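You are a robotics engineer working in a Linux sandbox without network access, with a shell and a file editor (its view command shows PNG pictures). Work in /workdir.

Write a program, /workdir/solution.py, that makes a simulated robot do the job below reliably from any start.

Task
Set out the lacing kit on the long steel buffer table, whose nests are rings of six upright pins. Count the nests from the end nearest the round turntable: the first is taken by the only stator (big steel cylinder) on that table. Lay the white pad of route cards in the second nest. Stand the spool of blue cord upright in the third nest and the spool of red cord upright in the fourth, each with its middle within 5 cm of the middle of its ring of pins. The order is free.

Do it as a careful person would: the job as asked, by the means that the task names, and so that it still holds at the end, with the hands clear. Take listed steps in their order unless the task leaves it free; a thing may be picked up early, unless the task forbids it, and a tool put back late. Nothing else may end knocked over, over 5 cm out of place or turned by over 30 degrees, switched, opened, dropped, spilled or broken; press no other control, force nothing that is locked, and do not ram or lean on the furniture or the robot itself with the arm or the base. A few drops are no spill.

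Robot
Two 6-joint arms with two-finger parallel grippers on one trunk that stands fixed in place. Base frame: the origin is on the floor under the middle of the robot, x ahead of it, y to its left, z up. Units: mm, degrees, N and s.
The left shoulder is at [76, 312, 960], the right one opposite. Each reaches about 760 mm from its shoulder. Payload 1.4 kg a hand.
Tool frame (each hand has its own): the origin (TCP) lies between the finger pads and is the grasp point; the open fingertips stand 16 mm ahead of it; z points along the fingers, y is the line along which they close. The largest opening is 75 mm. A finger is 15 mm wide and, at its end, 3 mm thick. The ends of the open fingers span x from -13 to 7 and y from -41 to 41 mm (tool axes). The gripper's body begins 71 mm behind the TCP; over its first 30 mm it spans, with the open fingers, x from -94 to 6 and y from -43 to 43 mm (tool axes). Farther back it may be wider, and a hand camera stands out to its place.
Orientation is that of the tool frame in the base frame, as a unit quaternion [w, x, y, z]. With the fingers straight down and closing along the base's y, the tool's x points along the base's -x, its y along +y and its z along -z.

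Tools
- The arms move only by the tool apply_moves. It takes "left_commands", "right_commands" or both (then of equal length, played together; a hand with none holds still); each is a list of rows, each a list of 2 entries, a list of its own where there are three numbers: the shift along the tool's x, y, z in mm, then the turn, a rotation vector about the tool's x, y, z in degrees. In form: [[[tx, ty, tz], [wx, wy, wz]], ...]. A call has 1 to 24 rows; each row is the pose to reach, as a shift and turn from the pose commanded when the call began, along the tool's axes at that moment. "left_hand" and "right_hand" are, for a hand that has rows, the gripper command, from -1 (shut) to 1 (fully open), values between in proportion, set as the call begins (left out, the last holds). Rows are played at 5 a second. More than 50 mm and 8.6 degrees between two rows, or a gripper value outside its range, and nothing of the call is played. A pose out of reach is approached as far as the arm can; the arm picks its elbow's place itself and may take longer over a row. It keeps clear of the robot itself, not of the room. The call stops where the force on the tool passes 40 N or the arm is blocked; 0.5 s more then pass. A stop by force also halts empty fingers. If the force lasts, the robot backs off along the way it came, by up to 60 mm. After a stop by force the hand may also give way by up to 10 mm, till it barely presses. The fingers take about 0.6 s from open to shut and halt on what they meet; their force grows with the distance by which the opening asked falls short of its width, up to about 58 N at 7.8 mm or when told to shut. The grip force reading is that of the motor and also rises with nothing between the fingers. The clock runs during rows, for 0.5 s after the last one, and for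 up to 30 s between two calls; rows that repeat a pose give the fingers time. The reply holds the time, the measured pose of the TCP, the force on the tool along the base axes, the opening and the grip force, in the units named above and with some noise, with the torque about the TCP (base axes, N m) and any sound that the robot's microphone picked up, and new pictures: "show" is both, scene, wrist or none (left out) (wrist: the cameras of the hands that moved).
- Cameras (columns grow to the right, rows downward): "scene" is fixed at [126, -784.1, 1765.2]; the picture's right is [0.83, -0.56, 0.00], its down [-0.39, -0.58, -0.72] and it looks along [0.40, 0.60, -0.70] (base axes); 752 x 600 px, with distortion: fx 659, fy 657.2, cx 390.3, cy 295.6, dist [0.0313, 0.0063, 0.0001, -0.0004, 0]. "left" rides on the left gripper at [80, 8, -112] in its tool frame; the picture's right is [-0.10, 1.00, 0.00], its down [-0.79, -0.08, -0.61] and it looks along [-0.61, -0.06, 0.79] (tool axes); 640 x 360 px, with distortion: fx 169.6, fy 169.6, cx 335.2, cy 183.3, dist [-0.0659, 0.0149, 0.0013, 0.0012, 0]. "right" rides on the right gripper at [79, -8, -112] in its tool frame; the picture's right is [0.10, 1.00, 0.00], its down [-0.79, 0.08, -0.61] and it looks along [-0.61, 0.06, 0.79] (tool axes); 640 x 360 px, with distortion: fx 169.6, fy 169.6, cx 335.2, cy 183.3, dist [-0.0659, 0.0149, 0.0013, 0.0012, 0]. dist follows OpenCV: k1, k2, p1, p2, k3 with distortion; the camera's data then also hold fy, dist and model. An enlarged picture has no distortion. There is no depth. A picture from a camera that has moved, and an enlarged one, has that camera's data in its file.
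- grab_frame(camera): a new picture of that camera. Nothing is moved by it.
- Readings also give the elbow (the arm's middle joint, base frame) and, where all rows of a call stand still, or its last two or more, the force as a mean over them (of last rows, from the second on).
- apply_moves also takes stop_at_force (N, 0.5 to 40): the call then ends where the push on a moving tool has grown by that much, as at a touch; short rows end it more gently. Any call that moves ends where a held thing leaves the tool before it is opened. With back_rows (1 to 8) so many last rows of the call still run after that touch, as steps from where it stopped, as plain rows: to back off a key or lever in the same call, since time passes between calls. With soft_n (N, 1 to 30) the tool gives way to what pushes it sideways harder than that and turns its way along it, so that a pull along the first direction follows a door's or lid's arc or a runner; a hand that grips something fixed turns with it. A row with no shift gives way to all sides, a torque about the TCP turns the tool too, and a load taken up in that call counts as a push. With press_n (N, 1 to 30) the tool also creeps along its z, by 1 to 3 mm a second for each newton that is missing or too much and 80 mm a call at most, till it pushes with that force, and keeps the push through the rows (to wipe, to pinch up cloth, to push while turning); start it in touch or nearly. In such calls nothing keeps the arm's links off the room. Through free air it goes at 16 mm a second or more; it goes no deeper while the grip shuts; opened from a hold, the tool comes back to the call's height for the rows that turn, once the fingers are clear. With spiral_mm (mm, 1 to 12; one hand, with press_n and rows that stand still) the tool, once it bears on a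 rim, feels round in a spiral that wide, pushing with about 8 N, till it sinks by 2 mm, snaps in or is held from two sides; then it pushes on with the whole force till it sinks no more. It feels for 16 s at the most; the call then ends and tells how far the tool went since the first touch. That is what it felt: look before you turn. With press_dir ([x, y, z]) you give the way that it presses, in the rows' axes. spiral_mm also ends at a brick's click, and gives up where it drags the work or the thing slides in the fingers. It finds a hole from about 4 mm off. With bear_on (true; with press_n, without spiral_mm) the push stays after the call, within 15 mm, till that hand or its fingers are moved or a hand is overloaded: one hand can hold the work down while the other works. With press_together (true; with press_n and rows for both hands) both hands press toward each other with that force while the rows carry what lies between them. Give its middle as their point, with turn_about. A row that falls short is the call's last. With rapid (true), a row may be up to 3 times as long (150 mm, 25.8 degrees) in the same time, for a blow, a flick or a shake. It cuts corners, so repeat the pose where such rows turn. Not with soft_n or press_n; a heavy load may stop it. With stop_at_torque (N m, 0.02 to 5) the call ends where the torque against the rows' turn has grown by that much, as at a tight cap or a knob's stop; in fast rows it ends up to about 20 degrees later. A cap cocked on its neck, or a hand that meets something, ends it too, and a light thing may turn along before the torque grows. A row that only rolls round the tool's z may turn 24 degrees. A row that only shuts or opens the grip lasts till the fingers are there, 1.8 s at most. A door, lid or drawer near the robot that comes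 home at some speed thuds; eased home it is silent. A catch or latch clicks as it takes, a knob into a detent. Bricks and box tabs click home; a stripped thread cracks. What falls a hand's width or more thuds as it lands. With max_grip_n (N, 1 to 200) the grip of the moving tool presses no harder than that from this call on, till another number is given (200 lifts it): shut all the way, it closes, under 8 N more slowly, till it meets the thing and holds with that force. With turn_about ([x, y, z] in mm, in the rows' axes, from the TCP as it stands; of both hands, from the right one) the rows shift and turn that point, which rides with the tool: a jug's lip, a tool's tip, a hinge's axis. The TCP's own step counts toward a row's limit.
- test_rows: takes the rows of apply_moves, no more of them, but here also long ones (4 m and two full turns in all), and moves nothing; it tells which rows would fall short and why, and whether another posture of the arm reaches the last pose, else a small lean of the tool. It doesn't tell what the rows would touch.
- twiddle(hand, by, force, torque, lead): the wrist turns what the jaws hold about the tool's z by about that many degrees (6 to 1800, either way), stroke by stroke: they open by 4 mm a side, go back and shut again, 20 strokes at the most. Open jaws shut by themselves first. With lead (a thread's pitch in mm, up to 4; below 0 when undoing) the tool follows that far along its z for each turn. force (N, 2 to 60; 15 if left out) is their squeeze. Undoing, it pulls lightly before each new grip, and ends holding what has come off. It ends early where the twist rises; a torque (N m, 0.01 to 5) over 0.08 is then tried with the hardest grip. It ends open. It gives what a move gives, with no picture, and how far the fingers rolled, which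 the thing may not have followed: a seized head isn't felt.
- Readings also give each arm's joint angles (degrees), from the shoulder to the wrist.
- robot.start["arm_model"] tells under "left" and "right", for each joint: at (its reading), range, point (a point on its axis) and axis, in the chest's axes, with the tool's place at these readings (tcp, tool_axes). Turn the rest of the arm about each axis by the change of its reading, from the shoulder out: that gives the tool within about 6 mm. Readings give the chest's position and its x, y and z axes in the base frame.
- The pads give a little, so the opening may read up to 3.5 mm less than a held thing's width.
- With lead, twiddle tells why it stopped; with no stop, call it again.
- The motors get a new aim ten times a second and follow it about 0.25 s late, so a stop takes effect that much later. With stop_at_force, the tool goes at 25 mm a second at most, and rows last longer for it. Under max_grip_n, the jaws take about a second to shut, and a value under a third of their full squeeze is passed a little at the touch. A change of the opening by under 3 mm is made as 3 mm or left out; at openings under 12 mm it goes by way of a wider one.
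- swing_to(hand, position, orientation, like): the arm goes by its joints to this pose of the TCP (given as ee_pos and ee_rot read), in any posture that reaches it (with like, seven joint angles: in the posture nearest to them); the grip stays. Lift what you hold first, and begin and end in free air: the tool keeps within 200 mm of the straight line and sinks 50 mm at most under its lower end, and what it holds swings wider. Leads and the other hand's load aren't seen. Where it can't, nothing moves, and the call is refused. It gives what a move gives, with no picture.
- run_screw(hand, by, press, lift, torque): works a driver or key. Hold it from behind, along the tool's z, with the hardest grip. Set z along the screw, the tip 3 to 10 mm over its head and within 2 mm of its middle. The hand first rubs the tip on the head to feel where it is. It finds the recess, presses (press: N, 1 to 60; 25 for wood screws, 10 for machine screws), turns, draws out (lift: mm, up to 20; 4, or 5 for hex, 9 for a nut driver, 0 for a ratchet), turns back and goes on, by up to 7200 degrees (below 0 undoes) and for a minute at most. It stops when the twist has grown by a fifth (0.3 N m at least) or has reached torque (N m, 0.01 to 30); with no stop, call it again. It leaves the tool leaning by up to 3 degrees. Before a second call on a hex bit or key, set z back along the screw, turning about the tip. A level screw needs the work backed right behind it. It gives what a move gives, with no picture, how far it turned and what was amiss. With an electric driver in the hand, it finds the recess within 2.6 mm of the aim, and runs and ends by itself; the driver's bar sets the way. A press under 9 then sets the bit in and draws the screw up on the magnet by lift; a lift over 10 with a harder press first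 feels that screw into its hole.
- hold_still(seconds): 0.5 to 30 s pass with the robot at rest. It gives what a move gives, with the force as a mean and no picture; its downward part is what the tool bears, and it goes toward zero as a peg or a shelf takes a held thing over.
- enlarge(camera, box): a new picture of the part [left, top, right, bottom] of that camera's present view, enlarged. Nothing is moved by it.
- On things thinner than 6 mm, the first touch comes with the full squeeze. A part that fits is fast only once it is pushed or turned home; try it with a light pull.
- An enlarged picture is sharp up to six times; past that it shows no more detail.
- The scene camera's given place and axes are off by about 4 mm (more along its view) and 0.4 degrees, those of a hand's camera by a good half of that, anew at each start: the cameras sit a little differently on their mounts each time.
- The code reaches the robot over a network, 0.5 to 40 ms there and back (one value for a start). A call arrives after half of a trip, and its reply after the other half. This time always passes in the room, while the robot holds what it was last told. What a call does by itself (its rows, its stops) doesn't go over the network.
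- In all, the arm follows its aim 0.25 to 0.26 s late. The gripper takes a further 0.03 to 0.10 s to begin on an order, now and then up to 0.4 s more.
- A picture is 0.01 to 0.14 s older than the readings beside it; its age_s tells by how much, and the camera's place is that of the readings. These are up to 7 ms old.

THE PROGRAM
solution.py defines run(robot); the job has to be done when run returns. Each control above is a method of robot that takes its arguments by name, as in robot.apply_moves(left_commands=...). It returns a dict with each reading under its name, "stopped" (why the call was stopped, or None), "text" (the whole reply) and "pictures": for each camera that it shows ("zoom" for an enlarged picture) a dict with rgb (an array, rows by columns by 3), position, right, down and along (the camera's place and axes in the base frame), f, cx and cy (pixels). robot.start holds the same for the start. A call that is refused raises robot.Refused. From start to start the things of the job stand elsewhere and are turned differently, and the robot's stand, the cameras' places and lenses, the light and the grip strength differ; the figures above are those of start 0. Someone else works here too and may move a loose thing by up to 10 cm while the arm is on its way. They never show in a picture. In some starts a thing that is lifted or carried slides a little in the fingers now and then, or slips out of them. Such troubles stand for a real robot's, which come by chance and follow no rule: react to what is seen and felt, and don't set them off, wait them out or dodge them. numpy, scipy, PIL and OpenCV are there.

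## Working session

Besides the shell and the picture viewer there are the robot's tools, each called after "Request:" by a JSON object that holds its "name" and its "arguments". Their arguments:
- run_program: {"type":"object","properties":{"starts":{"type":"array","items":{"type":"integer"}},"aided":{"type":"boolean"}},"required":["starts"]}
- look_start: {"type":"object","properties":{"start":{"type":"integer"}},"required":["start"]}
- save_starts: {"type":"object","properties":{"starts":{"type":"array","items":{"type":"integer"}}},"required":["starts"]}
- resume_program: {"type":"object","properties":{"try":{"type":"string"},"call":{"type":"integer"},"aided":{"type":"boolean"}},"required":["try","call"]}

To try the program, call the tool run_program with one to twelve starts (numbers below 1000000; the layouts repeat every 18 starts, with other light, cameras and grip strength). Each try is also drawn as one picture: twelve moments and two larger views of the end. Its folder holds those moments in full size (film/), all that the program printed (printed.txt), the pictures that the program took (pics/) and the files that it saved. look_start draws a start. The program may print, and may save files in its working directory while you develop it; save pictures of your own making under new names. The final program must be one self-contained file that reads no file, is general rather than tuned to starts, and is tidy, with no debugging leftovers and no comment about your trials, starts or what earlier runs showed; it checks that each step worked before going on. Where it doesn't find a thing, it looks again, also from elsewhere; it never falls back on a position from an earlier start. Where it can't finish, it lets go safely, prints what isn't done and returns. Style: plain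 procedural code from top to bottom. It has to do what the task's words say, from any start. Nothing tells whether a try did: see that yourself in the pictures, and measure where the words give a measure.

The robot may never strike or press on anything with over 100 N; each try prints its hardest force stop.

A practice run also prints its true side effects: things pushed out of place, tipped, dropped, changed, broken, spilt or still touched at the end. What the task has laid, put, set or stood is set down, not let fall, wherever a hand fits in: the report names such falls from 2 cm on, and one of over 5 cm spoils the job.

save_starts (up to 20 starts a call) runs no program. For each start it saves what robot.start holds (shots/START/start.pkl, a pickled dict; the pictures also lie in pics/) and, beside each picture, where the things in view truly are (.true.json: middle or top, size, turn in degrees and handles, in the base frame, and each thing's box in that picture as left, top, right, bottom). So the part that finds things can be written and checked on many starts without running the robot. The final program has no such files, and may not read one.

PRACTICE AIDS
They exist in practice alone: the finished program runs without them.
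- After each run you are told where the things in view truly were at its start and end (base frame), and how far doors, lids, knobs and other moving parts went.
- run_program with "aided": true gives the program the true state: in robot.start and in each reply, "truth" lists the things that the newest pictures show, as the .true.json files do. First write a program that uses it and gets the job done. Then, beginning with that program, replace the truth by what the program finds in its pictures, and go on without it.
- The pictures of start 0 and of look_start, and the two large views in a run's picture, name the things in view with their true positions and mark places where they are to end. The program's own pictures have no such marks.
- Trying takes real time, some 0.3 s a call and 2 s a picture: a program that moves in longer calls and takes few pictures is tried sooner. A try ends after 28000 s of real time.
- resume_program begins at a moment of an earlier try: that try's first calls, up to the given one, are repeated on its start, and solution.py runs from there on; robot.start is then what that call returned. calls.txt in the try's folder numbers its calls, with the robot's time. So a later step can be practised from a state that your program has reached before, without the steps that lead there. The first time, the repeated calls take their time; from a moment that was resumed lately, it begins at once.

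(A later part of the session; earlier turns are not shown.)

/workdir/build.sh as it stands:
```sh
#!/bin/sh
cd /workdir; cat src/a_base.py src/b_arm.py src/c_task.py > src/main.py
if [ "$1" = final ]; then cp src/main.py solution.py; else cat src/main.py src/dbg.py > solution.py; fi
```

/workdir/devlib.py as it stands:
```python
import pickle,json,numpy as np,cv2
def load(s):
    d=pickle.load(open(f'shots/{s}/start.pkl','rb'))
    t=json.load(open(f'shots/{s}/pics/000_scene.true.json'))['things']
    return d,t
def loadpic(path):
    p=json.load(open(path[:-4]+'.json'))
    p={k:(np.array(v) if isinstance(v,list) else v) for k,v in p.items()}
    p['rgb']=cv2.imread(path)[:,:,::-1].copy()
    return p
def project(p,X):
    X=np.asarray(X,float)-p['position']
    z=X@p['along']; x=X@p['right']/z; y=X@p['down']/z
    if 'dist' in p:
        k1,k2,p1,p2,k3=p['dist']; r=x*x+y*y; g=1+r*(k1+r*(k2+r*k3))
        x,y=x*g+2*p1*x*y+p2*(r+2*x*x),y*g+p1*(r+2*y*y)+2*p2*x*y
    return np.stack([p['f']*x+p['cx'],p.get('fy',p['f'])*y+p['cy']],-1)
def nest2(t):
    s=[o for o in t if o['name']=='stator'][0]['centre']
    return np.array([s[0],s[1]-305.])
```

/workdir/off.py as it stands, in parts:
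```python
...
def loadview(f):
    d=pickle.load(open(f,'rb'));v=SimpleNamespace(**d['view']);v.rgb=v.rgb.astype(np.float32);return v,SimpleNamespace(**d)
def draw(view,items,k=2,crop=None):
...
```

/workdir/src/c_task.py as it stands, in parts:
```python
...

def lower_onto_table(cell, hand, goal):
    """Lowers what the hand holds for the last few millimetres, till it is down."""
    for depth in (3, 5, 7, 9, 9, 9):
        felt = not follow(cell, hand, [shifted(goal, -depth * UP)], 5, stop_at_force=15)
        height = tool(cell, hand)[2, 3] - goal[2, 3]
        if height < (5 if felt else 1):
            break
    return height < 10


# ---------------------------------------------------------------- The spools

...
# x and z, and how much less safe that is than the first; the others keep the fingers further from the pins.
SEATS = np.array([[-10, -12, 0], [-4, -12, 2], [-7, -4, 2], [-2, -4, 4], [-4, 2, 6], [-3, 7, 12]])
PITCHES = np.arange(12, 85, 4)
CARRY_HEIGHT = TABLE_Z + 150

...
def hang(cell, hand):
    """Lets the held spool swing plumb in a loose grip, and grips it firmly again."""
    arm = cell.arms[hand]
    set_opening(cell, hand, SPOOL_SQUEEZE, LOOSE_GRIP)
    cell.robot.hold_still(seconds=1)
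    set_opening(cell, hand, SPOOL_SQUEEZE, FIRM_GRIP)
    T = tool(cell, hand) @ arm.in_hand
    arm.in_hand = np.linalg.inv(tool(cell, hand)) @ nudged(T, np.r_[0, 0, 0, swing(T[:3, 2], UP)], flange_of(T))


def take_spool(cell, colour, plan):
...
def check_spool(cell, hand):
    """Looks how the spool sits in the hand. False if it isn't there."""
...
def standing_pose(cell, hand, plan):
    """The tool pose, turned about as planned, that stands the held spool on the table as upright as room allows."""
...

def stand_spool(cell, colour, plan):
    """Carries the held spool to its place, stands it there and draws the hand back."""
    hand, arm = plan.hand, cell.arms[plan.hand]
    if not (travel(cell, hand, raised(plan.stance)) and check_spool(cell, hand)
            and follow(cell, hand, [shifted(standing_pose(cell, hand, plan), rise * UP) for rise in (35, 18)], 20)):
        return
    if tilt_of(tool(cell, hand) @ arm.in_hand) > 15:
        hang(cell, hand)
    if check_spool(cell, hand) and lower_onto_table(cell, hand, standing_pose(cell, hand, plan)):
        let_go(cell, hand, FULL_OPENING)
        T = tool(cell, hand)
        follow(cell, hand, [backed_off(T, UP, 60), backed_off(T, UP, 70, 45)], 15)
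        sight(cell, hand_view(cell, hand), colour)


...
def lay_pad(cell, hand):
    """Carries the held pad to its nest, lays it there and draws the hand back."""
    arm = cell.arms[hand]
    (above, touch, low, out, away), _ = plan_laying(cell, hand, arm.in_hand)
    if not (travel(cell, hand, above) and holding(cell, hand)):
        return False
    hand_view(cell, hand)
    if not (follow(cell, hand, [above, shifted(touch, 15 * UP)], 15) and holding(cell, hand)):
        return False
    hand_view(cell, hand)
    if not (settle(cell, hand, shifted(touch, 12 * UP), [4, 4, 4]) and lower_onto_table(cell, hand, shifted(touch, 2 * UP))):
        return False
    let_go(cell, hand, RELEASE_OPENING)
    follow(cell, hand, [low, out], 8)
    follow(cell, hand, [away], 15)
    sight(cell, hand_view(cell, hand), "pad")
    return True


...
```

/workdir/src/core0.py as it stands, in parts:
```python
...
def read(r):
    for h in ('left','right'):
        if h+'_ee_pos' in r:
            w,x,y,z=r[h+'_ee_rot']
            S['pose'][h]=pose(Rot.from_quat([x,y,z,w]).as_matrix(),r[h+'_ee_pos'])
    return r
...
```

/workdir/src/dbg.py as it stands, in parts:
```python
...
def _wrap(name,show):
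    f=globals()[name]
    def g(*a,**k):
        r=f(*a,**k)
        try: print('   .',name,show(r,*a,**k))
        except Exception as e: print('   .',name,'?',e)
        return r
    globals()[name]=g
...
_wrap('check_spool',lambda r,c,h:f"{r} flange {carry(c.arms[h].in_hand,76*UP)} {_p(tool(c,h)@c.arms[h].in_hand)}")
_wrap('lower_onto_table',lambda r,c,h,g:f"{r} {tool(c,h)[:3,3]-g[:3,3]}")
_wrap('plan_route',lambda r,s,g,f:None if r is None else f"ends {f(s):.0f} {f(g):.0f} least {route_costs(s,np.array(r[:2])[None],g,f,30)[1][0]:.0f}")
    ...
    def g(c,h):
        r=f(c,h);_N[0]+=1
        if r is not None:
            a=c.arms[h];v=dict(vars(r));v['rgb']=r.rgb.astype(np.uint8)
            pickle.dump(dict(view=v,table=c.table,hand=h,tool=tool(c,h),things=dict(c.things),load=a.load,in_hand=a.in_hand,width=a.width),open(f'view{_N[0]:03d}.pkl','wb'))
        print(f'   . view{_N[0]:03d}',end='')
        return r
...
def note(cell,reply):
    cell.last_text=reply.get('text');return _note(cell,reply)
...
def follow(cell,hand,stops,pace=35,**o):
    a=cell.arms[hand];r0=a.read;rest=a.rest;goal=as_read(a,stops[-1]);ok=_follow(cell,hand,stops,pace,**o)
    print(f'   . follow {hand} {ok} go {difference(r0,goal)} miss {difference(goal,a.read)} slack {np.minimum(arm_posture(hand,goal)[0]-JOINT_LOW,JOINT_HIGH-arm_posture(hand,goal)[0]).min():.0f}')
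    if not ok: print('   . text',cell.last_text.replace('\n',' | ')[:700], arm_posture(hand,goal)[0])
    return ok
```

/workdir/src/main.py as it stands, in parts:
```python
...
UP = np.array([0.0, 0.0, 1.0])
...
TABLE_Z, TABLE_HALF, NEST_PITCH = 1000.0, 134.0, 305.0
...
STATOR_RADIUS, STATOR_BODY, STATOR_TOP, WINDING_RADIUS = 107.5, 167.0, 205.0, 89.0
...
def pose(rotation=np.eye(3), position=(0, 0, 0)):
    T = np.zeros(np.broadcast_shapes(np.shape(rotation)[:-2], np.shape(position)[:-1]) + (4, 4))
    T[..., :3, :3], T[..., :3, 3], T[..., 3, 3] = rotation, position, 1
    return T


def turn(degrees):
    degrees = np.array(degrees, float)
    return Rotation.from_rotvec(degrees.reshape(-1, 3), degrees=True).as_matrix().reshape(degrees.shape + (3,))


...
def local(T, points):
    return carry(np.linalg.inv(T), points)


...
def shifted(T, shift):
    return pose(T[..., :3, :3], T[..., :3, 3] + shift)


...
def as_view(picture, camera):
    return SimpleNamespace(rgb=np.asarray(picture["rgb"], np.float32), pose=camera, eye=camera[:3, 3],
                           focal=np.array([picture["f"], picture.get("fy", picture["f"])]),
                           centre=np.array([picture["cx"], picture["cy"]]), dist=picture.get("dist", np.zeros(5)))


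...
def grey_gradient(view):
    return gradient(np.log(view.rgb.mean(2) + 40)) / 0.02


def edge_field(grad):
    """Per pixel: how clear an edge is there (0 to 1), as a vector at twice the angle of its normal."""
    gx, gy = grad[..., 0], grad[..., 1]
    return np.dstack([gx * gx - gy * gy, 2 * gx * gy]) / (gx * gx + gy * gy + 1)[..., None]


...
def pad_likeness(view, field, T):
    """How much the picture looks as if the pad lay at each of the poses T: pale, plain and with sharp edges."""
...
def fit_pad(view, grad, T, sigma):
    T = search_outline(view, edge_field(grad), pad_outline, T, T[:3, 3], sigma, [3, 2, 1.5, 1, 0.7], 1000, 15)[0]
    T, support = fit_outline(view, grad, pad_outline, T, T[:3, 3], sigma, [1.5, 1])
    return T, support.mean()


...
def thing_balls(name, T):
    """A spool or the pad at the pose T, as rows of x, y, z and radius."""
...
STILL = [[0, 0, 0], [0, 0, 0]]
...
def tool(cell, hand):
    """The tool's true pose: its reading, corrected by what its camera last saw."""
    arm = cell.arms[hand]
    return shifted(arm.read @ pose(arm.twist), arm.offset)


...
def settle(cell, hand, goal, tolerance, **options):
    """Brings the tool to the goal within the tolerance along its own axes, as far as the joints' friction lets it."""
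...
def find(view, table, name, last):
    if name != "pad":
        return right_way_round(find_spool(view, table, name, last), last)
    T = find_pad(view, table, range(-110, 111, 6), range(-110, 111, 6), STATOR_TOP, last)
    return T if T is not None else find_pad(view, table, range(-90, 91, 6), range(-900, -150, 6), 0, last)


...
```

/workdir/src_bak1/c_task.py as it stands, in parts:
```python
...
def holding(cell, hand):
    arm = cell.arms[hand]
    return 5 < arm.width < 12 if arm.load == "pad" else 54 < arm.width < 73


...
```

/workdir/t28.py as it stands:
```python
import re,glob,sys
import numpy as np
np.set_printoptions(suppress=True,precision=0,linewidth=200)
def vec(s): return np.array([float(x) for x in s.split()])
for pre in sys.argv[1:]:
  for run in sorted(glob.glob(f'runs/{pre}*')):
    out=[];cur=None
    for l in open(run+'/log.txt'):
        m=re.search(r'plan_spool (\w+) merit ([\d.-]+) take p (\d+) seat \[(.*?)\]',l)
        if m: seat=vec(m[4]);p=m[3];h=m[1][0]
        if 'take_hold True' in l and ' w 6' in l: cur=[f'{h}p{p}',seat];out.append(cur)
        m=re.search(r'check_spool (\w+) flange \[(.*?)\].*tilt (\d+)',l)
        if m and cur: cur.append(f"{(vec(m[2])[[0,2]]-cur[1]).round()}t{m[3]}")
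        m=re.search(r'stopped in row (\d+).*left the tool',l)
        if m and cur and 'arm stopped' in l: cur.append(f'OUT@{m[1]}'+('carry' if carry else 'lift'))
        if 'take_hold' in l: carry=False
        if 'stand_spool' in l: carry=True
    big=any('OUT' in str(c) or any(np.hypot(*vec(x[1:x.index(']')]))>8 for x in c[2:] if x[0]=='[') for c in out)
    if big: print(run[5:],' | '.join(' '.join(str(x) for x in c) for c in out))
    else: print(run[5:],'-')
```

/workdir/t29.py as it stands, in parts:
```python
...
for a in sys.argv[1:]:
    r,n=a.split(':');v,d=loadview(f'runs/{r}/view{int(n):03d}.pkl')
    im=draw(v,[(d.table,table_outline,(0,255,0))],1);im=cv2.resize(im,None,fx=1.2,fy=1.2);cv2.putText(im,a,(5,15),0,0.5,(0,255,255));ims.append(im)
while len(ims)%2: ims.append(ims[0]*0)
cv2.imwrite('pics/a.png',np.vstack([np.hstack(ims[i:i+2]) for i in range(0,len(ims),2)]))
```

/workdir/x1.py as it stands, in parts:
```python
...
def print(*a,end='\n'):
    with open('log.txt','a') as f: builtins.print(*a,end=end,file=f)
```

```bash
cd /workdir && python - <<'E'
s=open('src/c_task.py').read()
old=s[s.index('def lower_onto_table('):s.index('# ---------------------------------------------------------------- The spools')]
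new='''def lower_till_it_bears(cell, hand):
    """Lets the hand sink till it, or what it holds, bears lightly on something."""
    arm = cell.arms[hand]
    for _ in range(12):
        height = arm.read[2, 3]
        note(cell, cell.robot.apply_moves(**{hand + "_commands": [STILL] * 8}, press_n=3,
                                          press_dir=(-arm.read[2, :3]).tolist()))
        arm.rest = arm.read
        if height - arm.read[2, 3] < 4:
            return


'''
s=s.replace(old,new)
s=s.replace('''    if check_spool(cell, hand) and lower_onto_table(cell, hand, standing_pose(cell, hand, plan)):
        let_go''','''    if not (check_spool(cell, hand) and follow(cell, hand, [shifted(standing_pose(cell, hand, plan), 10 * UP)], 5)):
        return
    lower_till_it_bears(cell, hand)
    if is_down(cell, hand) or (check_spool(cell, hand) and is_down(cell, hand)):
        let_go''')
s=s.replace('''def stand_spool(cell, colour, plan):''','''def stand_spool(cell, colour, plan):''')
s=s.replace('''    if not (settle(cell, hand, shifted(touch, 12 * UP), [4, 4, 4]) and lower_onto_table(cell, hand, shifted(touch, 2 * UP))):
        return False
''','''    if not settle(cell, hand, shifted(touch, 12 * UP), [4, 4, 4]):
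        return False
    lower_till_it_bears(cell, hand)
    if not is_down(cell, hand):
        return False
''')
s=s.replace('''def lower_till_it_bears(''','''def is_down(cell, hand):
    """Whether the hand still holds its load, and that has come down to the table."""
    arm = cell.arms[hand]
    balls = thing_balls(arm.load, tool(cell, hand) @ arm.in_hand)
    return holding(cell, hand) and min(balls[:, 2] - balls[:, 3]) < TABLE_Z + 5


def lower_till_it_bears(''')
s=s.replace('''            T = tool(cell, hand)
            balls = thing_balls(arm.load, T @ arm.in_hand)
            follow(cell, hand, [shifted(T, (TABLE_Z - 3 - min(balls[:, 2] - balls[:, 3])) * UP)], 8, stop_at_force=15)
''','''            lower_till_it_bears(cell, hand)
''')
s=s.replace("SEATS = np.array([[-10, -12, 0], [-4, -12, 2], [-7, -4, 2], [-2, -4, 4], [-4, 2, 6], [-3, 7, 12]])",
"SEATS = np.array([[-17, -12, 0], [-10, -12, 1], [-4, -12, 3], [-7, -4, 3], [-2, -4, 5], [-4, 2, 7], [-3, 7, 13]])")
s=s.replace("CARRY_HEIGHT = TABLE_Z + 150","CARRY_HEIGHT = TABLE_Z + 145")
open('src/c_task.py','w').write(s)
s=open('src/dbg.py').read()
s=s.replace("""_wrap('lower_onto_table',lambda r,c,h,g:f"{r} {tool(c,h)[:3,3]-g[:3,3]}")""","""_wrap('lower_till_it_bears',lambda r,c,h:f"at {tool(c,h)[:3,3]} low {min((lambda b:b[:,2]-b[:,3])(thing_balls(c.arms[h].load,tool(c,h)@c.arms[h].in_hand)))-TABLE_Z:.1f} w {c.arms[h].width}")""")
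open('src/dbg.py','w').write(s)
E
./build.sh; grep -n "lower_\|is_down" src/*_*.py
```

```text
src/c_task.py:80:def is_down(cell, hand):
src/c_task.py:87:def lower_till_it_bears(cell, hand):
src/c_task.py:284:    lower_till_it_bears(cell, hand)
src/c_task.py:285:    if is_down(cell, hand) or (check_spool(cell, hand) and is_down(cell, hand)):
src/c_task.py:403:    lower_till_it_bears(cell, hand)
src/c_task.py:404:    if not is_down(cell, hand):
src/c_task.py:463:            lower_till_it_bears(cell, hand)
```

Request:
{"name": "run_program", "arguments": {"starts": [61,63,38,58]}}

```text
start 61: the program ran to its end; ended at 198 s after 106 calls; force stops 0; side effects: none; picture: runs/035_start61/film.png
truly, at the start (base frame, mm): lacing cord spool middle [577.0, -162.0, 1039.0], turned 8.0 degrees; buffer table fourth nest top [532.0, -500.0, 1000.0], turned 90.0 degrees; lacing cord spool middle [501.0, 51.0, 1039.0], turned 50.0 degrees; buffer table third nest top [532.0, -195.0, 1000.0], turned 90.0 degrees; pad of route cards middle [530.0, 350.0, 1210.0], turned 90.0 degrees; buffer table second nest top [532.0, 110.0, 1000.0], turned 90.0 degrees; stator middle [532.0, 415.0, 1152.0], turned 78.0 degrees
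truly, at the end (base frame, mm): lacing cord spool middle [538.0, -505.0, 1039.0], turned -6.0 degrees; buffer table fourth nest top [532.0, -500.0, 1000.0], turned 90.0 degrees; lacing cord spool middle [536.0, -198.0, 1039.0], turned -54.0 degrees; buffer table third nest top [532.0, -195.0, 1000.0], turned 90.0 degrees; pad of route cards middle [538.0, 106.0, 1005.0], turned 43.0 degrees; buffer table second nest top [532.0, 110.0, 1000.0], turned 90.0 degrees; stator middle [532.0, 415.0, 1152.0], turned 78.0 degrees; short-lead varnished stator middle [58.0, 867.0, 948.0], turned -84.0 degrees
The right hand takes the red spool from [ 575. -166.] to [ 530. -504.]
The red spool isn't where it was
The right hand takes the red spool from [ 515. -121.] to [ 530. -504.]
The right hand takes the blue spool from [499.  47.] to [ 530. -199.]
The right arm stopped: stopped in row 3 (right hand): the held thing left the tool; the commanded pose is now the measured one
The blue spool has slipped out of the right hand
The right hand takes the blue spool from [498.  38.] to [ 530. -199.]
The left hand takes the pad from [ 532.  345. 1210.]
The red spool is in nest 4
The blue spool is in nest 3
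The pad is in nest 2

start 63: the program ran to its end; ended at 155 s after 81 calls; force stops 0; side effects: none; picture: runs/035_start63/film.png
truly, at the start (base frame, mm): lacing cord spool middle [520.0, -224.0, 1039.0], turned -77.0 degrees; buffer table fourth nest top [482.0, -500.0, 1000.0], turned 90.0 degrees; lacing cord spool middle [447.0, 135.0, 1039.0], turned -30.0 degrees; buffer table third nest top [482.0, -195.0, 1000.0], turned 90.0 degrees; pad of route cards middle [480.0, 350.0, 1210.0], turned 90.0 degrees; buffer table second nest top [482.0, 110.0, 1000.0], turned 90.0 degrees; stator middle [482.0, 415.0, 1152.0], turned 78.0 degrees
truly, at the end (base frame, mm): lacing cord spool middle [486.0, -502.0, 1039.0], turned -101.0 degrees; buffer table fourth nest top [482.0, -500.0, 1000.0], turned 90.0 degrees; lacing cord spool middle [488.0, -193.0, 1039.0], turned -48.0 degrees; buffer table third nest top [482.0, -195.0, 1000.0], turned 90.0 degrees; pad of route cards middle [482.0, 117.0, 1005.0], turned 27.0 degrees; buffer table second nest top [482.0, 110.0, 1000.0], turned 90.0 degrees; stator middle [482.0, 415.0, 1152.0], turned 78.0 degrees; lacing cord spool middle [540.0, -805.0, 1039.0], turned 90.0 degrees
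The right hand takes the red spool from [ 509. -225.] to [ 470. -501.]
The right hand takes the blue spool from [441. 136.] to [ 472. -196.]
The left hand takes the pad from [ 475.  350. 1209.]
The red spool is in nest 4
The blue spool is in nest 3
The pad is in nest 2

start 38: the program ran to its end; ended at 193 s after 100 calls; force stops 0; side effects: none; picture: runs/035_start38/film.png
truly, at the start (base frame, mm): lacing cord spool middle [534.0, -169.0, 1039.0], turned 105.0 degrees; buffer table fourth nest top [532.0, -500.0, 1000.0], turned 90.0 degrees; lacing cord spool middle [568.0, 101.0, 1039.0], turned -127.0 degrees; buffer table third nest top [532.0, -195.0, 1000.0], turned 90.0 degrees; pad of route cards middle [530.0, 350.0, 1210.0], turned 90.0 degrees; buffer table second nest top [532.0, 110.0, 1000.0], turned 90.0 degrees; stator middle [532.0, 415.0, 1152.0], turned 78.0 degrees; lacing cord spool middle [532.0, -709.0, 1039.0], turned 90.0 degrees
truly, at the end (base frame, mm): lacing cord spool middle [533.0, -500.0, 1039.0], turned 91.0 degrees; buffer table fourth nest top [532.0, -500.0, 1000.0], turned 90.0 degrees; lacing cord spool middle [537.0, -193.0, 1039.0], turned 157.0 degrees; buffer table third nest top [532.0, -195.0, 1000.0], turned 90.0 degrees; pad of route cards middle [539.0, 99.0, 1005.0], turned 44.0 degrees; buffer table second nest top [532.0, 110.0, 1000.0], turned 90.0 degrees; stator middle [532.0, 415.0, 1152.0], turned 78.0 degrees; lacing cord spool middle [532.0, -709.0, 1039.0], turned 90.0 degrees
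The right hand takes the red spool from [ 535. -170.] to [ 533. -501.]
The left hand takes the blue spool from [569. 100.] to [512.  91.]
The right hand takes the blue spool from [520.  87.] to [ 533. -196.]
The right camera can't make out the table
The left hand takes the pad from [ 532.  347. 1210.]
The red spool is in nest 4
The blue spool is in nest 3
The pad is in nest 2

start 58: the program ran to its end; ended at 194 s after 100 calls; force stops 0; side effects: none; picture: runs/035_start58/film.png
truly, at the start (base frame, mm): lacing cord spool middle [598.0, -143.0, 1039.0], turned -17.0 degrees; buffer table fourth nest top [532.0, -500.0, 1000.0], turned 90.0 degrees; lacing cord spool middle [538.0, 117.0, 1039.0], turned -174.0 degrees; buffer table third nest top [532.0, -195.0, 1000.0], turned 90.0 degrees; pad of route cards middle [530.0, 350.0, 1210.0], turned 90.0 degrees; buffer table second nest top [532.0, 110.0, 1000.0], turned 90.0 degrees; stator middle [532.0, 415.0, 1152.0], turned 78.0 degrees; lacing cord spool middle [532.0, -714.0, 1039.0], turned 90.0 degrees
truly, at the end (base frame, mm): lacing cord spool middle [536.0, -503.0, 1039.0], turned -38.0 degrees; buffer table fourth nest top [532.0, -500.0, 1000.0], turned 90.0 degrees; lacing cord spool middle [537.0, -194.0, 1039.0], turned 105.0 degrees; buffer table third nest top [532.0, -195.0, 1000.0], turned 90.0 degrees; pad of route cards middle [538.0, 110.0, 1005.0], turned 33.0 degrees; buffer table second nest top [532.0, 110.0, 1000.0], turned 90.0 degrees; stator middle [532.0, 415.0, 1152.0], turned 78.0 degrees; lacing cord spool middle [532.0, -714.0, 1039.0], turned 90.0 degrees
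The right hand takes the red spool from [ 598. -146.] to [ 532. -503.]
The left hand takes the blue spool from [537. 114.] to [512.  90.]
The right hand takes the blue spool from [518.  88.] to [ 532. -198.]
The left hand takes the pad from [ 534.  346. 1210.]
The red spool is in nest 4
The blue spool is in nest 3
The pad is in nest 2
```

```bash
cd /workdir && python t28.py 035; grep -h -E "lower_till|take_hold|check_spool" runs/035_*/log.txt | cut -c1-130
```

```text
035_start38 rp48 [-17. -12.] [-2.  5.]t5 [-2.  4.]t3 | lp32 [-17. -12.] [1. 2.]t9 [1. 2.]t1 | rp32 [-17. -12.] [2. 0.]t9 [ 7. -8.]t4
035_start58 rp36 [ -4. -12.] [12.  4.]t8 [10.  6.]t2 | lp32 [-17. -12.] [2. 2.]t8 [2. 1.]t1 | rp32 [-17. -12.] [16.  4.]t6 [18.  4.]t0
035_start61 rp44 [-17. -12.] [-4.  0.]t6 [-2. -0.]t1 | rp32 [ -4. -12.] OUT@3carry | rp36 [ -4. -12.] [ 6. -4.]t13 [ 4. -1.]t2
035_start63 -
   . take_hold True w 67.7 f 18.9 at [ 529.7 -169.2 1054.6] inhand [32.2  0.3 45.3]
   . check_spool True flange [-19.4   0.1  -7.4] [ 543.  -496.8 1088.9] tilt 5 yaw -16
   . check_spool True flange [-18.5   0.   -8.4] [ 536.6 -502.3 1009.7] tilt 3 yaw -15
   . lower_till_it_bears at [ 530.5 -500.3 1053.8] low -7.2 w 67.7
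   . take_hold True w 67.7 f 19.7 at [ 568.2   99.3 1055.7] inhand [47.8 -0.5 29.6]
   . check_spool True flange [-16.4  -0.8 -10.2] [ 521.8   89.8 1081.4] tilt 9 yaw -3
   . check_spool True flange [-15.7  -0.9  -9.8] [ 512.5   91.2 1027.6] tilt 1 yaw -0
   . lower_till_it_bears at [ 521.2   88.3 1055.5] low -6.5 w 67.7
   . take_hold True w 67.3 f 19.4 at [ 521.8   90.8 1055.5] inhand [50.1 -1.  28.2]
   . check_spool True flange [-14.7  -0.6 -11.6] [ 537.1 -196.  1086.2] tilt 9 yaw -75
   . check_spool True flange [-10.2   1.  -19.8] [ 531.  -188.1 1025.9] tilt 4 yaw -75
   . lower_till_it_bears at [ 546.6 -201.2 1056.3] low -4.5 w 66.7
   . take_hold True w 8.6 f 52.2 at [ 493.9  289.3 1208.9] inhand [-41.7  -1.4  55.9]
   . lower_till_it_bears at [ 482.1   93.3 1074.3] low -4.1 w 8.6
   . take_hold True w 67.8 f 16.4 at [ 604.2 -146.3 1067.7] inhand [57.9 -0.8 34.2]
   . check_spool True flange [ 8.1 -0.7 -8.1] [ 531.3 -493.  1062. ] tilt 8 yaw -26
   . check_spool True flange [ 6.4  0.2 -5.5] [ 532.6 -501.5 1020.5] tilt 2 yaw -26
   . lower_till_it_bears at [ 543.1 -509.2 1078.3] low -3.9 w 68.0
   . take_hold True w 67.2 f 16.5 at [ 540.1  113.2 1055.4] inhand [46.9 -0.1 29.4]
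   . check_spool True flange [-15.3  -0.5  -9.7] [ 523.    90.3 1081.8] tilt 8 yaw -2
   . check_spool True flange [-14.9  -0.4 -10.7] [ 513.5   92.5 1030.7] tilt 1 yaw -0
   . lower_till_it_bears at [ 521.1   86.6 1055.9] low -6.3 w 67.2
   . take_hold True w 67.4 f 16.5 at [ 521.8   91.6 1057.3] inhand [50.5  1.6 27.4]
   . check_spool True flange [-1.4 -0.2 -8.1] [ 530.9 -188.7 1077.6] tilt 6 yaw -76
   . check_spool True flange [ 0.9  0.4 -8.4] [ 533.1 -197.1 1022.2] tilt 0 yaw -77
   . lower_till_it_bears at [ 543.3 -200.8 1071. ] low -5.9 w 67.9
   . take_hold True w 8.6 f 53.8 at [ 511.2  281.2 1211. ] inhand [-45.5   0.1  52.1]
   . lower_till_it_bears at [ 475.8   89.  1058.5] low -7.2 w 8.6
   . take_hold True w 68.1 f 16.2 at [ 509.1 -117.8 1054.6] inhand [35.9  0.2 42.7]
   . check_spool True flange [-20.7  -0.1 -11.7] [ 531.8 -501.  1088.1] tilt 6 yaw -8
   . check_spool True flange [-19.4  -0.1 -12.3] [ 528.8 -503.4 1015.3] tilt 1 yaw -3
   . lower_till_it_bears at [ 533.4 -506.3 1050.7] low -6.7 w 67.6
   . take_hold True w 67.9 f 16.4 at [ 505.6   54.1 1064.3] inhand [58.9  0.  29.9]
   . take_hold True w 67.9 f 16.8 at [ 502.9   46.8 1066. ] inhand [59.9 -0.1 34.1]
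   . check_spool True flange [  2.   -0.1 -15.5] [ 525.8 -194.7 1081.6] tilt 13 yaw -81
   . check_spool True flange [ -0.2   0.6 -12.7] [ 532.8 -199.6 1021.3] tilt 2 yaw -81
   . lower_till_it_bears at [ 542.4 -206.3 1068.2] low -4.2 w 67.3
   . take_hold True w 8.7 f 55.0 at [ 494.5  286.4 1212.1] inhand [-41.5   0.7  55.7]
   . lower_till_it_bears at [ 477.5   87.4 1071.3] low -7.3 w 8.7
   . take_hold True w 68.2 f 17.0 at [ 504.3 -223.6 1055.7] inhand [28.  -0.7 48.5]
   . check_spool True flange [-17.7  -3.5 -12. ] [ 472.4 -501.5 1085.3] tilt 7 yaw -21
   . check_spool True flange [-18.8  -3.2 -10.9] [ 473.4 -502.2 1013.9] tilt 1 yaw -21
   . lower_till_it_bears at [ 472.1 -498.3 1055.1] low -4.0 w 68.2
   . take_hold True w 68.2 f 15.6 at [ 440.4  135.8 1058.1] inhand [50.2  0.7 29.4]
   . check_spool True flange [-14.2  -3.1  -8.1] [ 476.4 -195.7 1077.2] tilt 8 yaw -22
   . check_spool True flange [-14.4  -3.4  -7.6] [ 471.1 -195.2 1023. ] tilt 2 yaw -20
   . lower_till_it_bears at [ 479.2 -190.5 1056.5] low -7.8 w 68.2
   . take_hold True w 8.8 f 53.9 at [ 436.2  285.4 1209.2] inhand [-24.9  -1.9  70.5]
   . lower_till_it_bears at [ 410.3  113.8 1061.3] low -5.5 w 8.8
```

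```bash
cd /workdir && grep -c "find pad None" runs/0[23]*/log.txt | grep -v ":0"; cat > t30.py <<'E'
exec(open('off.py').read())
ims=[]
for run in sys.argv[1:]:
    st=sorted(glob.glob(f'runs/{run}/state*'))[0];d,_=pickle.load(open(st,'rb'));cell=SimpleNamespace(**d)
    for f in sorted(glob.glob(f'runs/{run}/pics/*scene.png'))[1:5]:
        v=as_view(D.loadpic(f),cell.scene_camera);g=grey_gradient(v);fld=edge_field(g)
        L=cell.table@pose(turn(90*UP),[-2,-65,STATOR_TOP+4.75])
        T,s=fit_pad(v,g,L,[8,8,0.4,0.3,0.3,5]);r=find(v,cell.table,'pad',None)
        print(run,f[-13:],T[:3,3],round(s,2),pad_likeness(v,fld,T[None]).round(2)*100,r is not None)
        ims.append(draw(v,[(T,pad_outline,(0,255,0))],3,(T[:3,3],130,100)))
while len(ims)%4: ims.append(ims[0]*0)
cv2.imwrite('pics/a.png',np.vstack([np.hstack(ims[i:i+4]) for i in range(0,len(ims),4)]))
E
python t30.py 028_start1 031_start55
```

```text
runs/024_start20/log.txt:1
runs/024_start23/log.txt:1
runs/024_start26/log.txt:1
runs/024_start32/log.txt:2
runs/024_start35/log.txt:2
runs/025_start39/log.txt:1
runs/025_start42/log.txt:2
runs/025_start43/log.txt:1
runs/025_start45/log.txt:3
runs/025_start49/log.txt:1
runs/025_start51/log.txt:1
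runs/025_start52/log.txt:1
runs/026_start49/log.txt:1
runs/026_start52/log.txt:1
runs/027_start14/log.txt:2
runs/027_start38/log.txt:1
runs/027_start41/log.txt:4
runs/027_start44/log.txt:1
runs/027_start47/log.txt:1
runs/027_start50/log.txt:1
runs/027_start53/log.txt:1
runs/028_start1/log.txt:10
runs/028_start10/log.txt:1
runs/028_start5/log.txt:1
runs/029_start1/log.txt:1
runs/030_start1/log.txt:1
runs/031_start56/log.txt:2
runs/031_start59/log.txt:1
runs/031_start63/log.txt:1
runs/035_start63/log.txt:1
028_start1 001_scene.png [ 542.2  346.1 1209.8] 0.43 [40.] False
028_start1 031_scene.png [ 541.5  346.5 1209.6] 0.42 [38.] False
028_start1 060_scene.png [ 541.9  345.8 1209.7] 0.43 [41.] False
028_start1 093_scene.png [ 541.9  345.9 1209.9] 0.43 [41.] False
031_start55 001_scene.png [ 525.3  348.7 1209.7] 0.72 [75.] True
031_start55 046_scene.png [ 525.2  349.2 1209.5] 0.72 [75.] True
031_start55 112_scene.png [ 525.3  348.8 1209.7] 0.72 [75.] True
031_start55 136_scene.png [ 538.5  382.6 1210.1] 0.39 [-23.] True
```

View /workdir/pics/a.png

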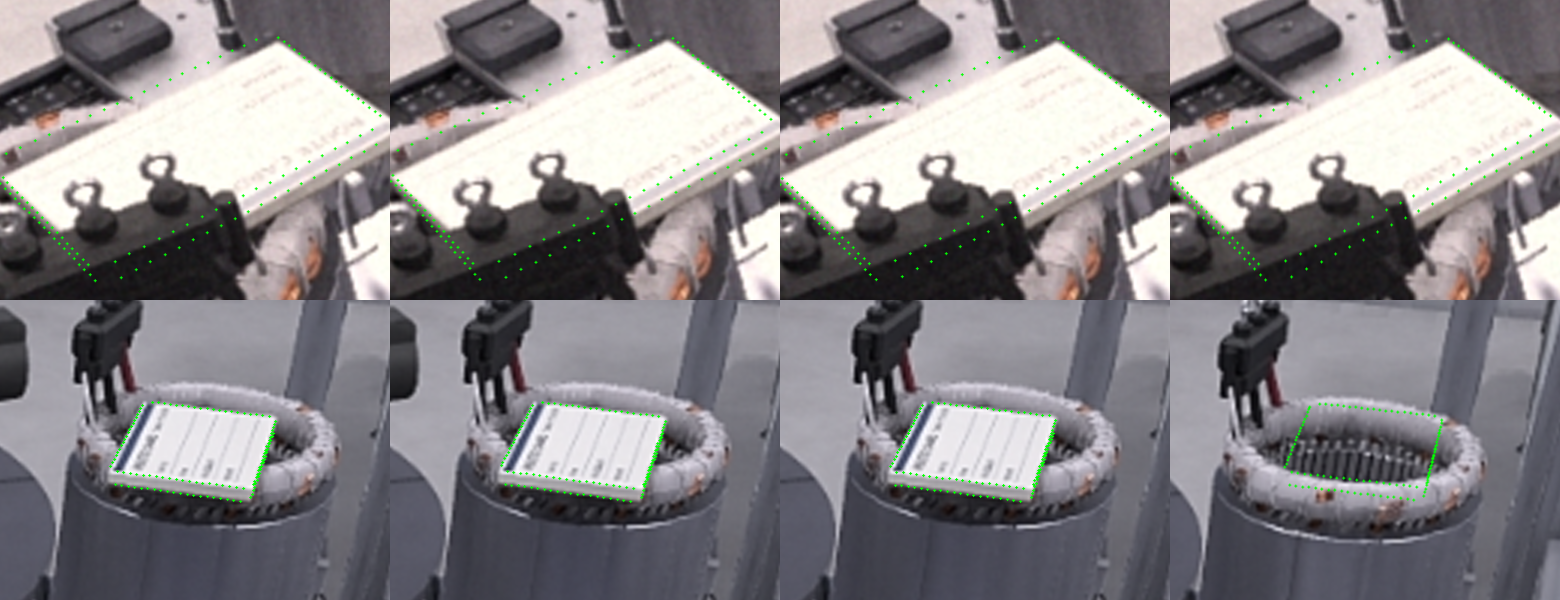

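```bash
cd /workdir && sed -n '186,250p' runs/028_start1/log.txt | grep -v -E "follow|plan_route" | cut -c1-170; ls shots | wc -l; ls shots | sort -n | tr '\n' ' '
```

```text
   . find blue [ 537.3 -195.6  997.2] tilt 0 yaw 0 rel [ 5.7  5.3 -2.8]
   . find red [ 530.2 -503.   998.9] tilt 0 yaw 0 rel [ 0.1  2.9 -1.1]
   . find blue [ 533.1 -193.2  999.8] tilt 0 yaw -0 rel [ 1.5  7.6 -0.2]
   . find pad None rel None
   . view026   . hand_view left True tool [ 417.3  291.4 1324.4] off [-7.7 -8.4  1.8] tw [-1.8 -0.4  2. ] w 75.0
   . find pad None rel None
   . view027   . hand_view left True tool [ 454.6  109.3 1144.4] off [-4.5 -7.2 -2.3] tw [-0.1 -0.8  3.1] w 75.0
   . find pad None rel None
   . view028   . hand_view right True tool [ 450.8 -198.1 1138.7] off [-5.5 -5.1 -0.7] tw [ 0.5 -0.4  3.4] w 75.0
   . find pad None rel None
The pad is nowhere to be seen
   . find red [ 529.9 -502.3  999.6] tilt 0 yaw 0 rel [-0.2  3.5 -0.4]
   . find blue [ 534.2 -194.   999.1] tilt 0 yaw 0 rel [ 2.6  6.9 -0.9]
   . find pad None rel None
   . view029   . hand_view left True tool [ 404.8  343.5 1328.3] off [ -4.2 -11.4   0.7] tw [0.6 0.1 2.7] w 75.0
   . find pad [ 541.7  344.8 1209.9] tilt 0 yaw 89 rel [  7.4 -64.3 209.9]
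   . move_pad at call 134
The left hand takes the pad from [ 542.  345. 1210.]
   . view030   . hand_view left True tool [ 435.6  247.8 1295.5] off [ -4.  -11.1  -1.6] tw [0.8 0.2 2.6] w 44.0
   . find pad [ 542.   342.4 1209.8] tilt 1 yaw 89 rel [  7.7 -66.8 209.8]
   . view031   . hand_view left True tool [ 465.3  258.8 1205.8] off [ -2.6 -11.1  -2.7] tw [0.6 0.2 2.6] w 44.0
   . take_hold True w 8.7 f 53.8 at [ 502.5  280.5 1208.3] inhand [-37.4  -1.2  65.6]
   . lay_pad at call 143
   . view032   . hand_view left True tool [ 464.   105.  1154.2] off [-3.6 -5.6 -2.8] tw [-0.1 -0.7  2.9] w 8.7
   . view033   . hand_view left True tool [ 466.4   99.  1082.2] off [-3.  -5.7 -3.3] tw [-0.2 -0.7  3. ] w 8.7
   . lower_onto_table True [ 0.1 -0.9 -5.5]
   . view034   . hand_view left True tool [ 423.8  160.8 1105.5] off [-3.2 -7.4 -2.1] tw [ 0.  -0.6  3.1] w 31.6
   . find pad [ 525.9  113.3 1004.5] tilt 0 yaw 31 rel [-7.2  9.1  4.5]
   . find red [ 529.9 -502.3  999.3] tilt 0 yaw -0 rel [-0.2  3.5 -0.7]
   . find blue [ 534.  -194.2  999.1] tilt 0 yaw -0 rel [ 2.4  6.7 -0.9]
   . find pad [ 526.   114.6 1004.4] tilt 0 yaw 31 rel [-7.2 10.4  4.4]
The red spool is in nest 4
The blue spool is in nest 3
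The pad is in nest 2
54
0 1 2 3 4 5 6 7 8 9 10 11 12 13 14 15 16 17 18 19 20 21 22 23 24 25 26 27 28 29 30 31 32 33 34 35 36 37 38 39 40 41 42 43 44 45 46 47 48 49 50 51 52 53 
```

```bash
cd /workdir && cat > t31.py <<'E'
exec(open('off.py').read())
ims=[]
for a in sys.argv[1:]:
    r,n=a.split(':');v,d=loadview(f'runs/{r}/view{int(n):03d}.pkl');g=grey_gradient(v);fld=edge_field(g)
    L=d.table@pose(turn(90*UP),[-2,-65,STATOR_TOP+4.75])
    T,s=fit_pad(v,g,L,[8,8,0.4,0.3,0.3,5]);f=find(v,d.table,'pad',None)
    print(a,local(d.table,T[:3,3]),round(s,2),pad_likeness(v,fld,T[None]).round(2)*100,None if f is None else local(d.table,f[:3,3]))
    im=draw(v,[(T,pad_outline,(0,255,0)),(L,pad_outline,(0,0,255)),(d.table,table_outline,(255,128,0))],1);im=cv2.resize(im,None,fx=1.2,fy=1.2);cv2.putText(im,a,(5,15),0,0.5,(0,255,255));ims.append(im)
while len(ims)%2: ims.append(ims[0]*0)
cv2.imwrite('pics/a.png',np.vstack([np.hstack(ims[i:i+2]) for i in range(0,len(ims),2)]))
E
python t31.py 028_start1:26 028_start1:29 028_start1:30 028_start1:31
```

```text
028_start1:26 [  3.4 -65.4 209.8] 0.53 [53.] None
028_start1:29 [  7.4 -64.2 209.9] 0.51 [65.] [  7.4 -64.3 209.9]
028_start1:30 [  7.7 -65.9 209.5] 0.64 [74.] [  7.6 -67.2 209.8]
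028_start1:31 [  8.1 -57.3 210.5] 0.6 [50.] [ 35.5 -58.8 211.3]
```

View /workdir/pics/a.png

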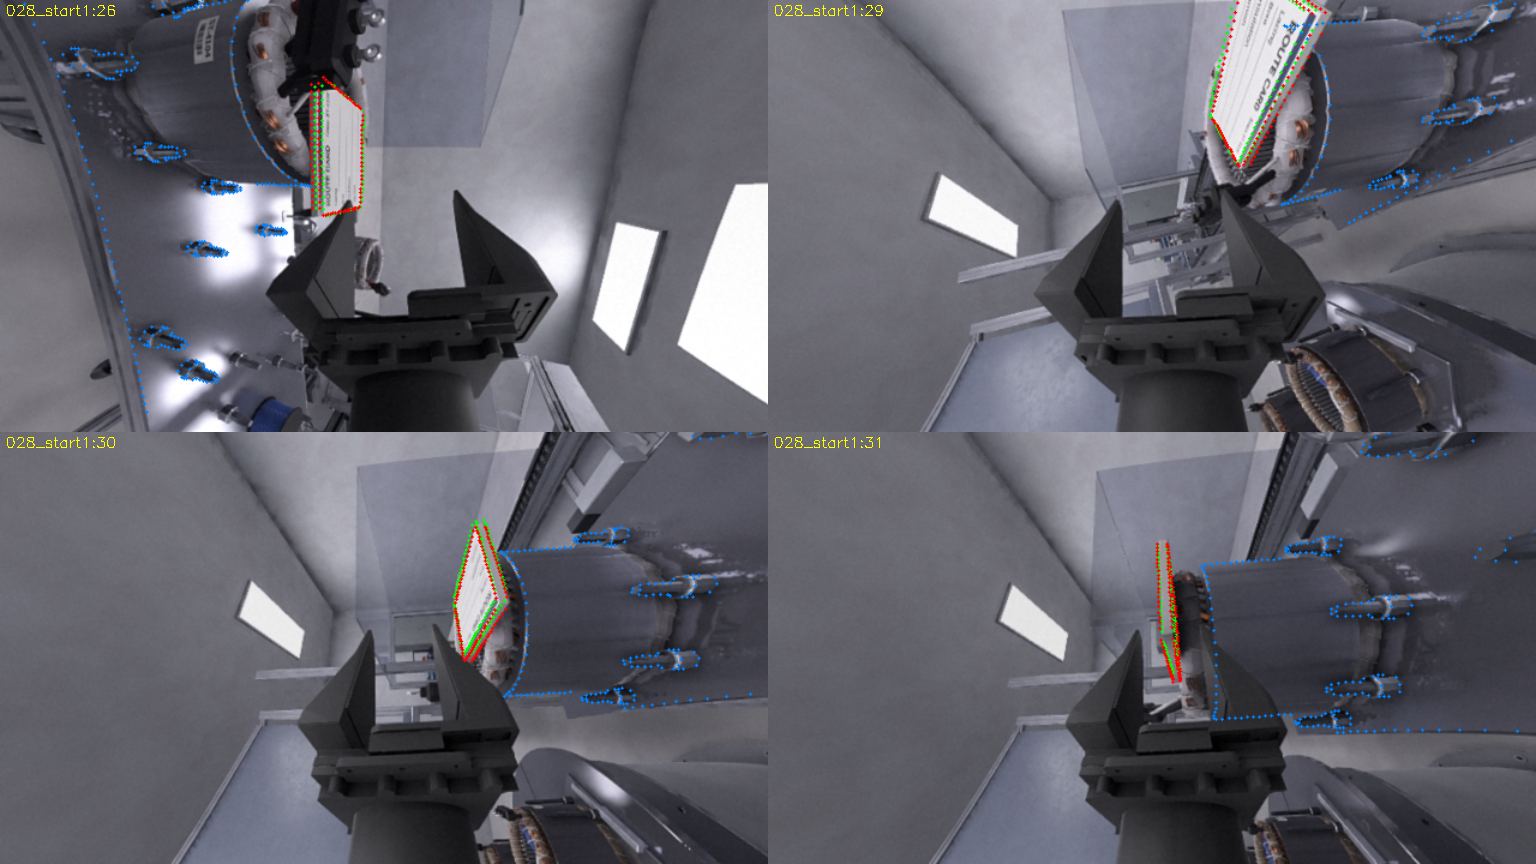

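Request:
{"name": "save_starts", "arguments": {"starts": [1000,1001,1002,1003,1004,1005,1006,1007,1008,1009,1010,1011,1012,1013,1014,1015,1016,1017,1018,1019]}}

```text
shots/1000: start.pkl, pics/000_scene.true.json, pics/000_right.true.json, pics/000_left.true.json
shots/1001: start.pkl, pics/000_scene.true.json, pics/000_right.true.json, pics/000_left.true.json
shots/1002: start.pkl, pics/000_scene.true.json, pics/000_right.true.json, pics/000_left.true.json
shots/1003: start.pkl, pics/000_scene.true.json, pics/000_right.true.json, pics/000_left.true.json
shots/1004: start.pkl, pics/000_scene.true.json, pics/000_right.true.json, pics/000_left.true.json
shots/1005: start.pkl, pics/000_scene.true.json, pics/000_right.true.json, pics/000_left.true.json
shots/1006: start.pkl, pics/000_scene.true.json, pics/000_right.true.json, pics/000_left.true.json
shots/1007: start.pkl, pics/000_scene.true.json, pics/000_right.true.json, pics/000_left.true.json
shots/1008: start.pkl, pics/000_scene.true.json, pics/000_right.true.json, pics/000_left.true.json
shots/1009: start.pkl, pics/000_scene.true.json, pics/000_right.true.json, pics/000_left.true.json
shots/1010: start.pkl, pics/000_scene.true.json, pics/000_right.true.json, pics/000_left.true.json
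shots/1011: start.pkl, pics/000_scene.true.json, pics/000_right.true.json, pics/000_left.true.json
shots/1012: start.pkl, pics/000_scene.true.json, pics/000_right.true.json, pics/000_left.true.json
shots/1013: start.pkl, pics/000_scene.true.json, pics/000_right.true.json, pics/000_left.true.json
shots/1014: start.pkl, pics/000_scene.true.json, pics/000_right.true.json, pics/000_left.true.json
shots/1015: start.pkl, pics/000_scene.true.json, pics/000_right.true.json, pics/000_left.true.json
shots/1016: start.pkl, pics/000_scene.true.json, pics/000_right.true.json, pics/000_left.true.json
shots/1017: start.pkl, pics/000_scene.true.json, pics/000_right.true.json, pics/000_left.true.json
shots/1018: start.pkl, pics/000_scene.true.json, pics/000_right.true.json, pics/000_left.true.json
shots/1019: start.pkl, pics/000_scene.true.json, pics/000_right.true.json, pics/000_left.true.json
```

Request:
{"name": "save_starts", "arguments": {"starts": [1020,1021,1022,1023,1024,1025,1026,1027,1028,1029,1030,1031,1032,1033,1034,1035,1036,1037,1038,1039]}}

```text
shots/1020: start.pkl, pics/000_scene.true.json, pics/000_right.true.json, pics/000_left.true.json
shots/1021: start.pkl, pics/000_scene.true.json, pics/000_right.true.json, pics/000_left.true.json
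shots/1022: start.pkl, pics/000_scene.true.json, pics/000_right.true.json, pics/000_left.true.json
shots/1023: start.pkl, pics/000_scene.true.json, pics/000_right.true.json, pics/000_left.true.json
shots/1024: start.pkl, pics/000_scene.true.json, pics/000_right.true.json, pics/000_left.true.json
shots/1025: start.pkl, pics/000_scene.true.json, pics/000_right.true.json, pics/000_left.true.json
shots/1026: start.pkl, pics/000_scene.true.json, pics/000_right.true.json, pics/000_left.true.json
shots/1027: start.pkl, pics/000_scene.true.json, pics/000_right.true.json, pics/000_left.true.json
shots/1028: start.pkl, pics/000_scene.true.json, pics/000_right.true.json, pics/000_left.true.json
shots/1029: start.pkl, pics/000_scene.true.json, pics/000_right.true.json, pics/000_left.true.json
shots/1030: start.pkl, pics/000_scene.true.json, pics/000_right.true.json, pics/000_left.true.json
shots/1031: start.pkl, pics/000_scene.true.json, pics/000_right.true.json, pics/000_left.true.json
shots/1032: start.pkl, pics/000_scene.true.json, pics/000_right.true.json, pics/000_left.true.json
shots/1033: start.pkl, pics/000_scene.true.json, pics/000_right.true.json, pics/000_left.true.json
shots/1034: start.pkl, pics/000_scene.true.json, pics/000_right.true.json, pics/000_left.true.json
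shots/1035: start.pkl, pics/000_scene.true.json, pics/000_right.true.json, pics/000_left.true.json
shots/1036: start.pkl, pics/000_scene.true.json, pics/000_right.true.json, pics/000_left.true.json
shots/1037: start.pkl, pics/000_scene.true.json, pics/000_right.true.json, pics/000_left.true.json
shots/1038: start.pkl, pics/000_scene.true.json, pics/000_right.true.json, pics/000_left.true.json
shots/1039: start.pkl, pics/000_scene.true.json, pics/000_right.true.json, pics/000_left.true.json
```

```bash
cd /workdir && cat devlib.py; cat shots/1000/pics/*scene*.true.json | head -c 1500
```

```text
import pickle,json,numpy as np,cv2
def load(s):
    d=pickle.load(open(f'shots/{s}/start.pkl','rb'))
    t=json.load(open(f'shots/{s}/pics/000_scene.true.json'))['things']
    return d,t
def loadpic(path):
    p=json.load(open(path[:-4]+'.json'))
    p={k:(np.array(v) if isinstance(v,list) else v) for k,v in p.items()}
    p['rgb']=cv2.imread(path)[:,:,::-1].copy()
    return p
def project(p,X):
    X=np.asarray(X,float)-p['position']
    z=X@p['along']; x=X@p['right']/z; y=X@p['down']/z
    if 'dist' in p:
        k1,k2,p1,p2,k3=p['dist']; r=x*x+y*y; g=1+r*(k1+r*(k2+r*k3))
        x,y=x*g+2*p1*x*y+p2*(r+2*x*x),y*g+p1*(r+2*y*y)+2*p2*x*y
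    return np.stack([p['f']*x+p['cx'],p.get('fy',p['f'])*y+p['cy']],-1)
def nest2(t):
    s=[o for o in t if o['name']=='stator'][0]['centre']
    return np.array([s[0],s[1]-305.])
{"time_s": 0.0, "things": [{"name": "lacing cord spool", "centre": [529.0, -210.0, 1039.0], "size": [70.0, 70.0, 78.0], "yaw": 149.0, "tilt": 0, "foot_top_z": [1000.0, 1078.0], "box": [412, 297, 460, 360]}, {"name": "buffer table fourth nest", "top": [532.0, -500.0, 1000.0], "size": [224.0, 224.0], "yaw": 90.0}, {"name": "lacing cord spool", "centre": [472.0, 158.0, 1039.0], "size": [70.0, 70.0, 78.0], "yaw": -57.0, "tilt": 0, "foot_top_z": [1000.0, 1078.0], "box": [244, 190, 290, 249]}, {"name": "buffer table third nest", "top": [532.0, -195.0, 1000.0], "size": [224.0, 224.0], "yaw": 90.0}, {"name": "pad of route cards", "centre": [530.0, 350.0, 1210.0], "size": [148.0, 105.0, 9.0], "yaw": 90.0, "tilt": 0, "foot_top_z": [1205.0, 1215.0], "box": [165, 43, 266, 110]}, {"name": "buffer table second nest", "top": [532.0, 110.0, 1000.0], "size": [224.0, 224.0], "yaw": 90.0}, {"name": "stator", "centre": [532.0, 415.0, 1152.0], "size": [215.0, 216.0, 304.0], "yaw": 78.0, "tilt": 0, "foot_top_z": [1000.0, 1304.0], "box": [117, 14, 271, 183]}]}
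```

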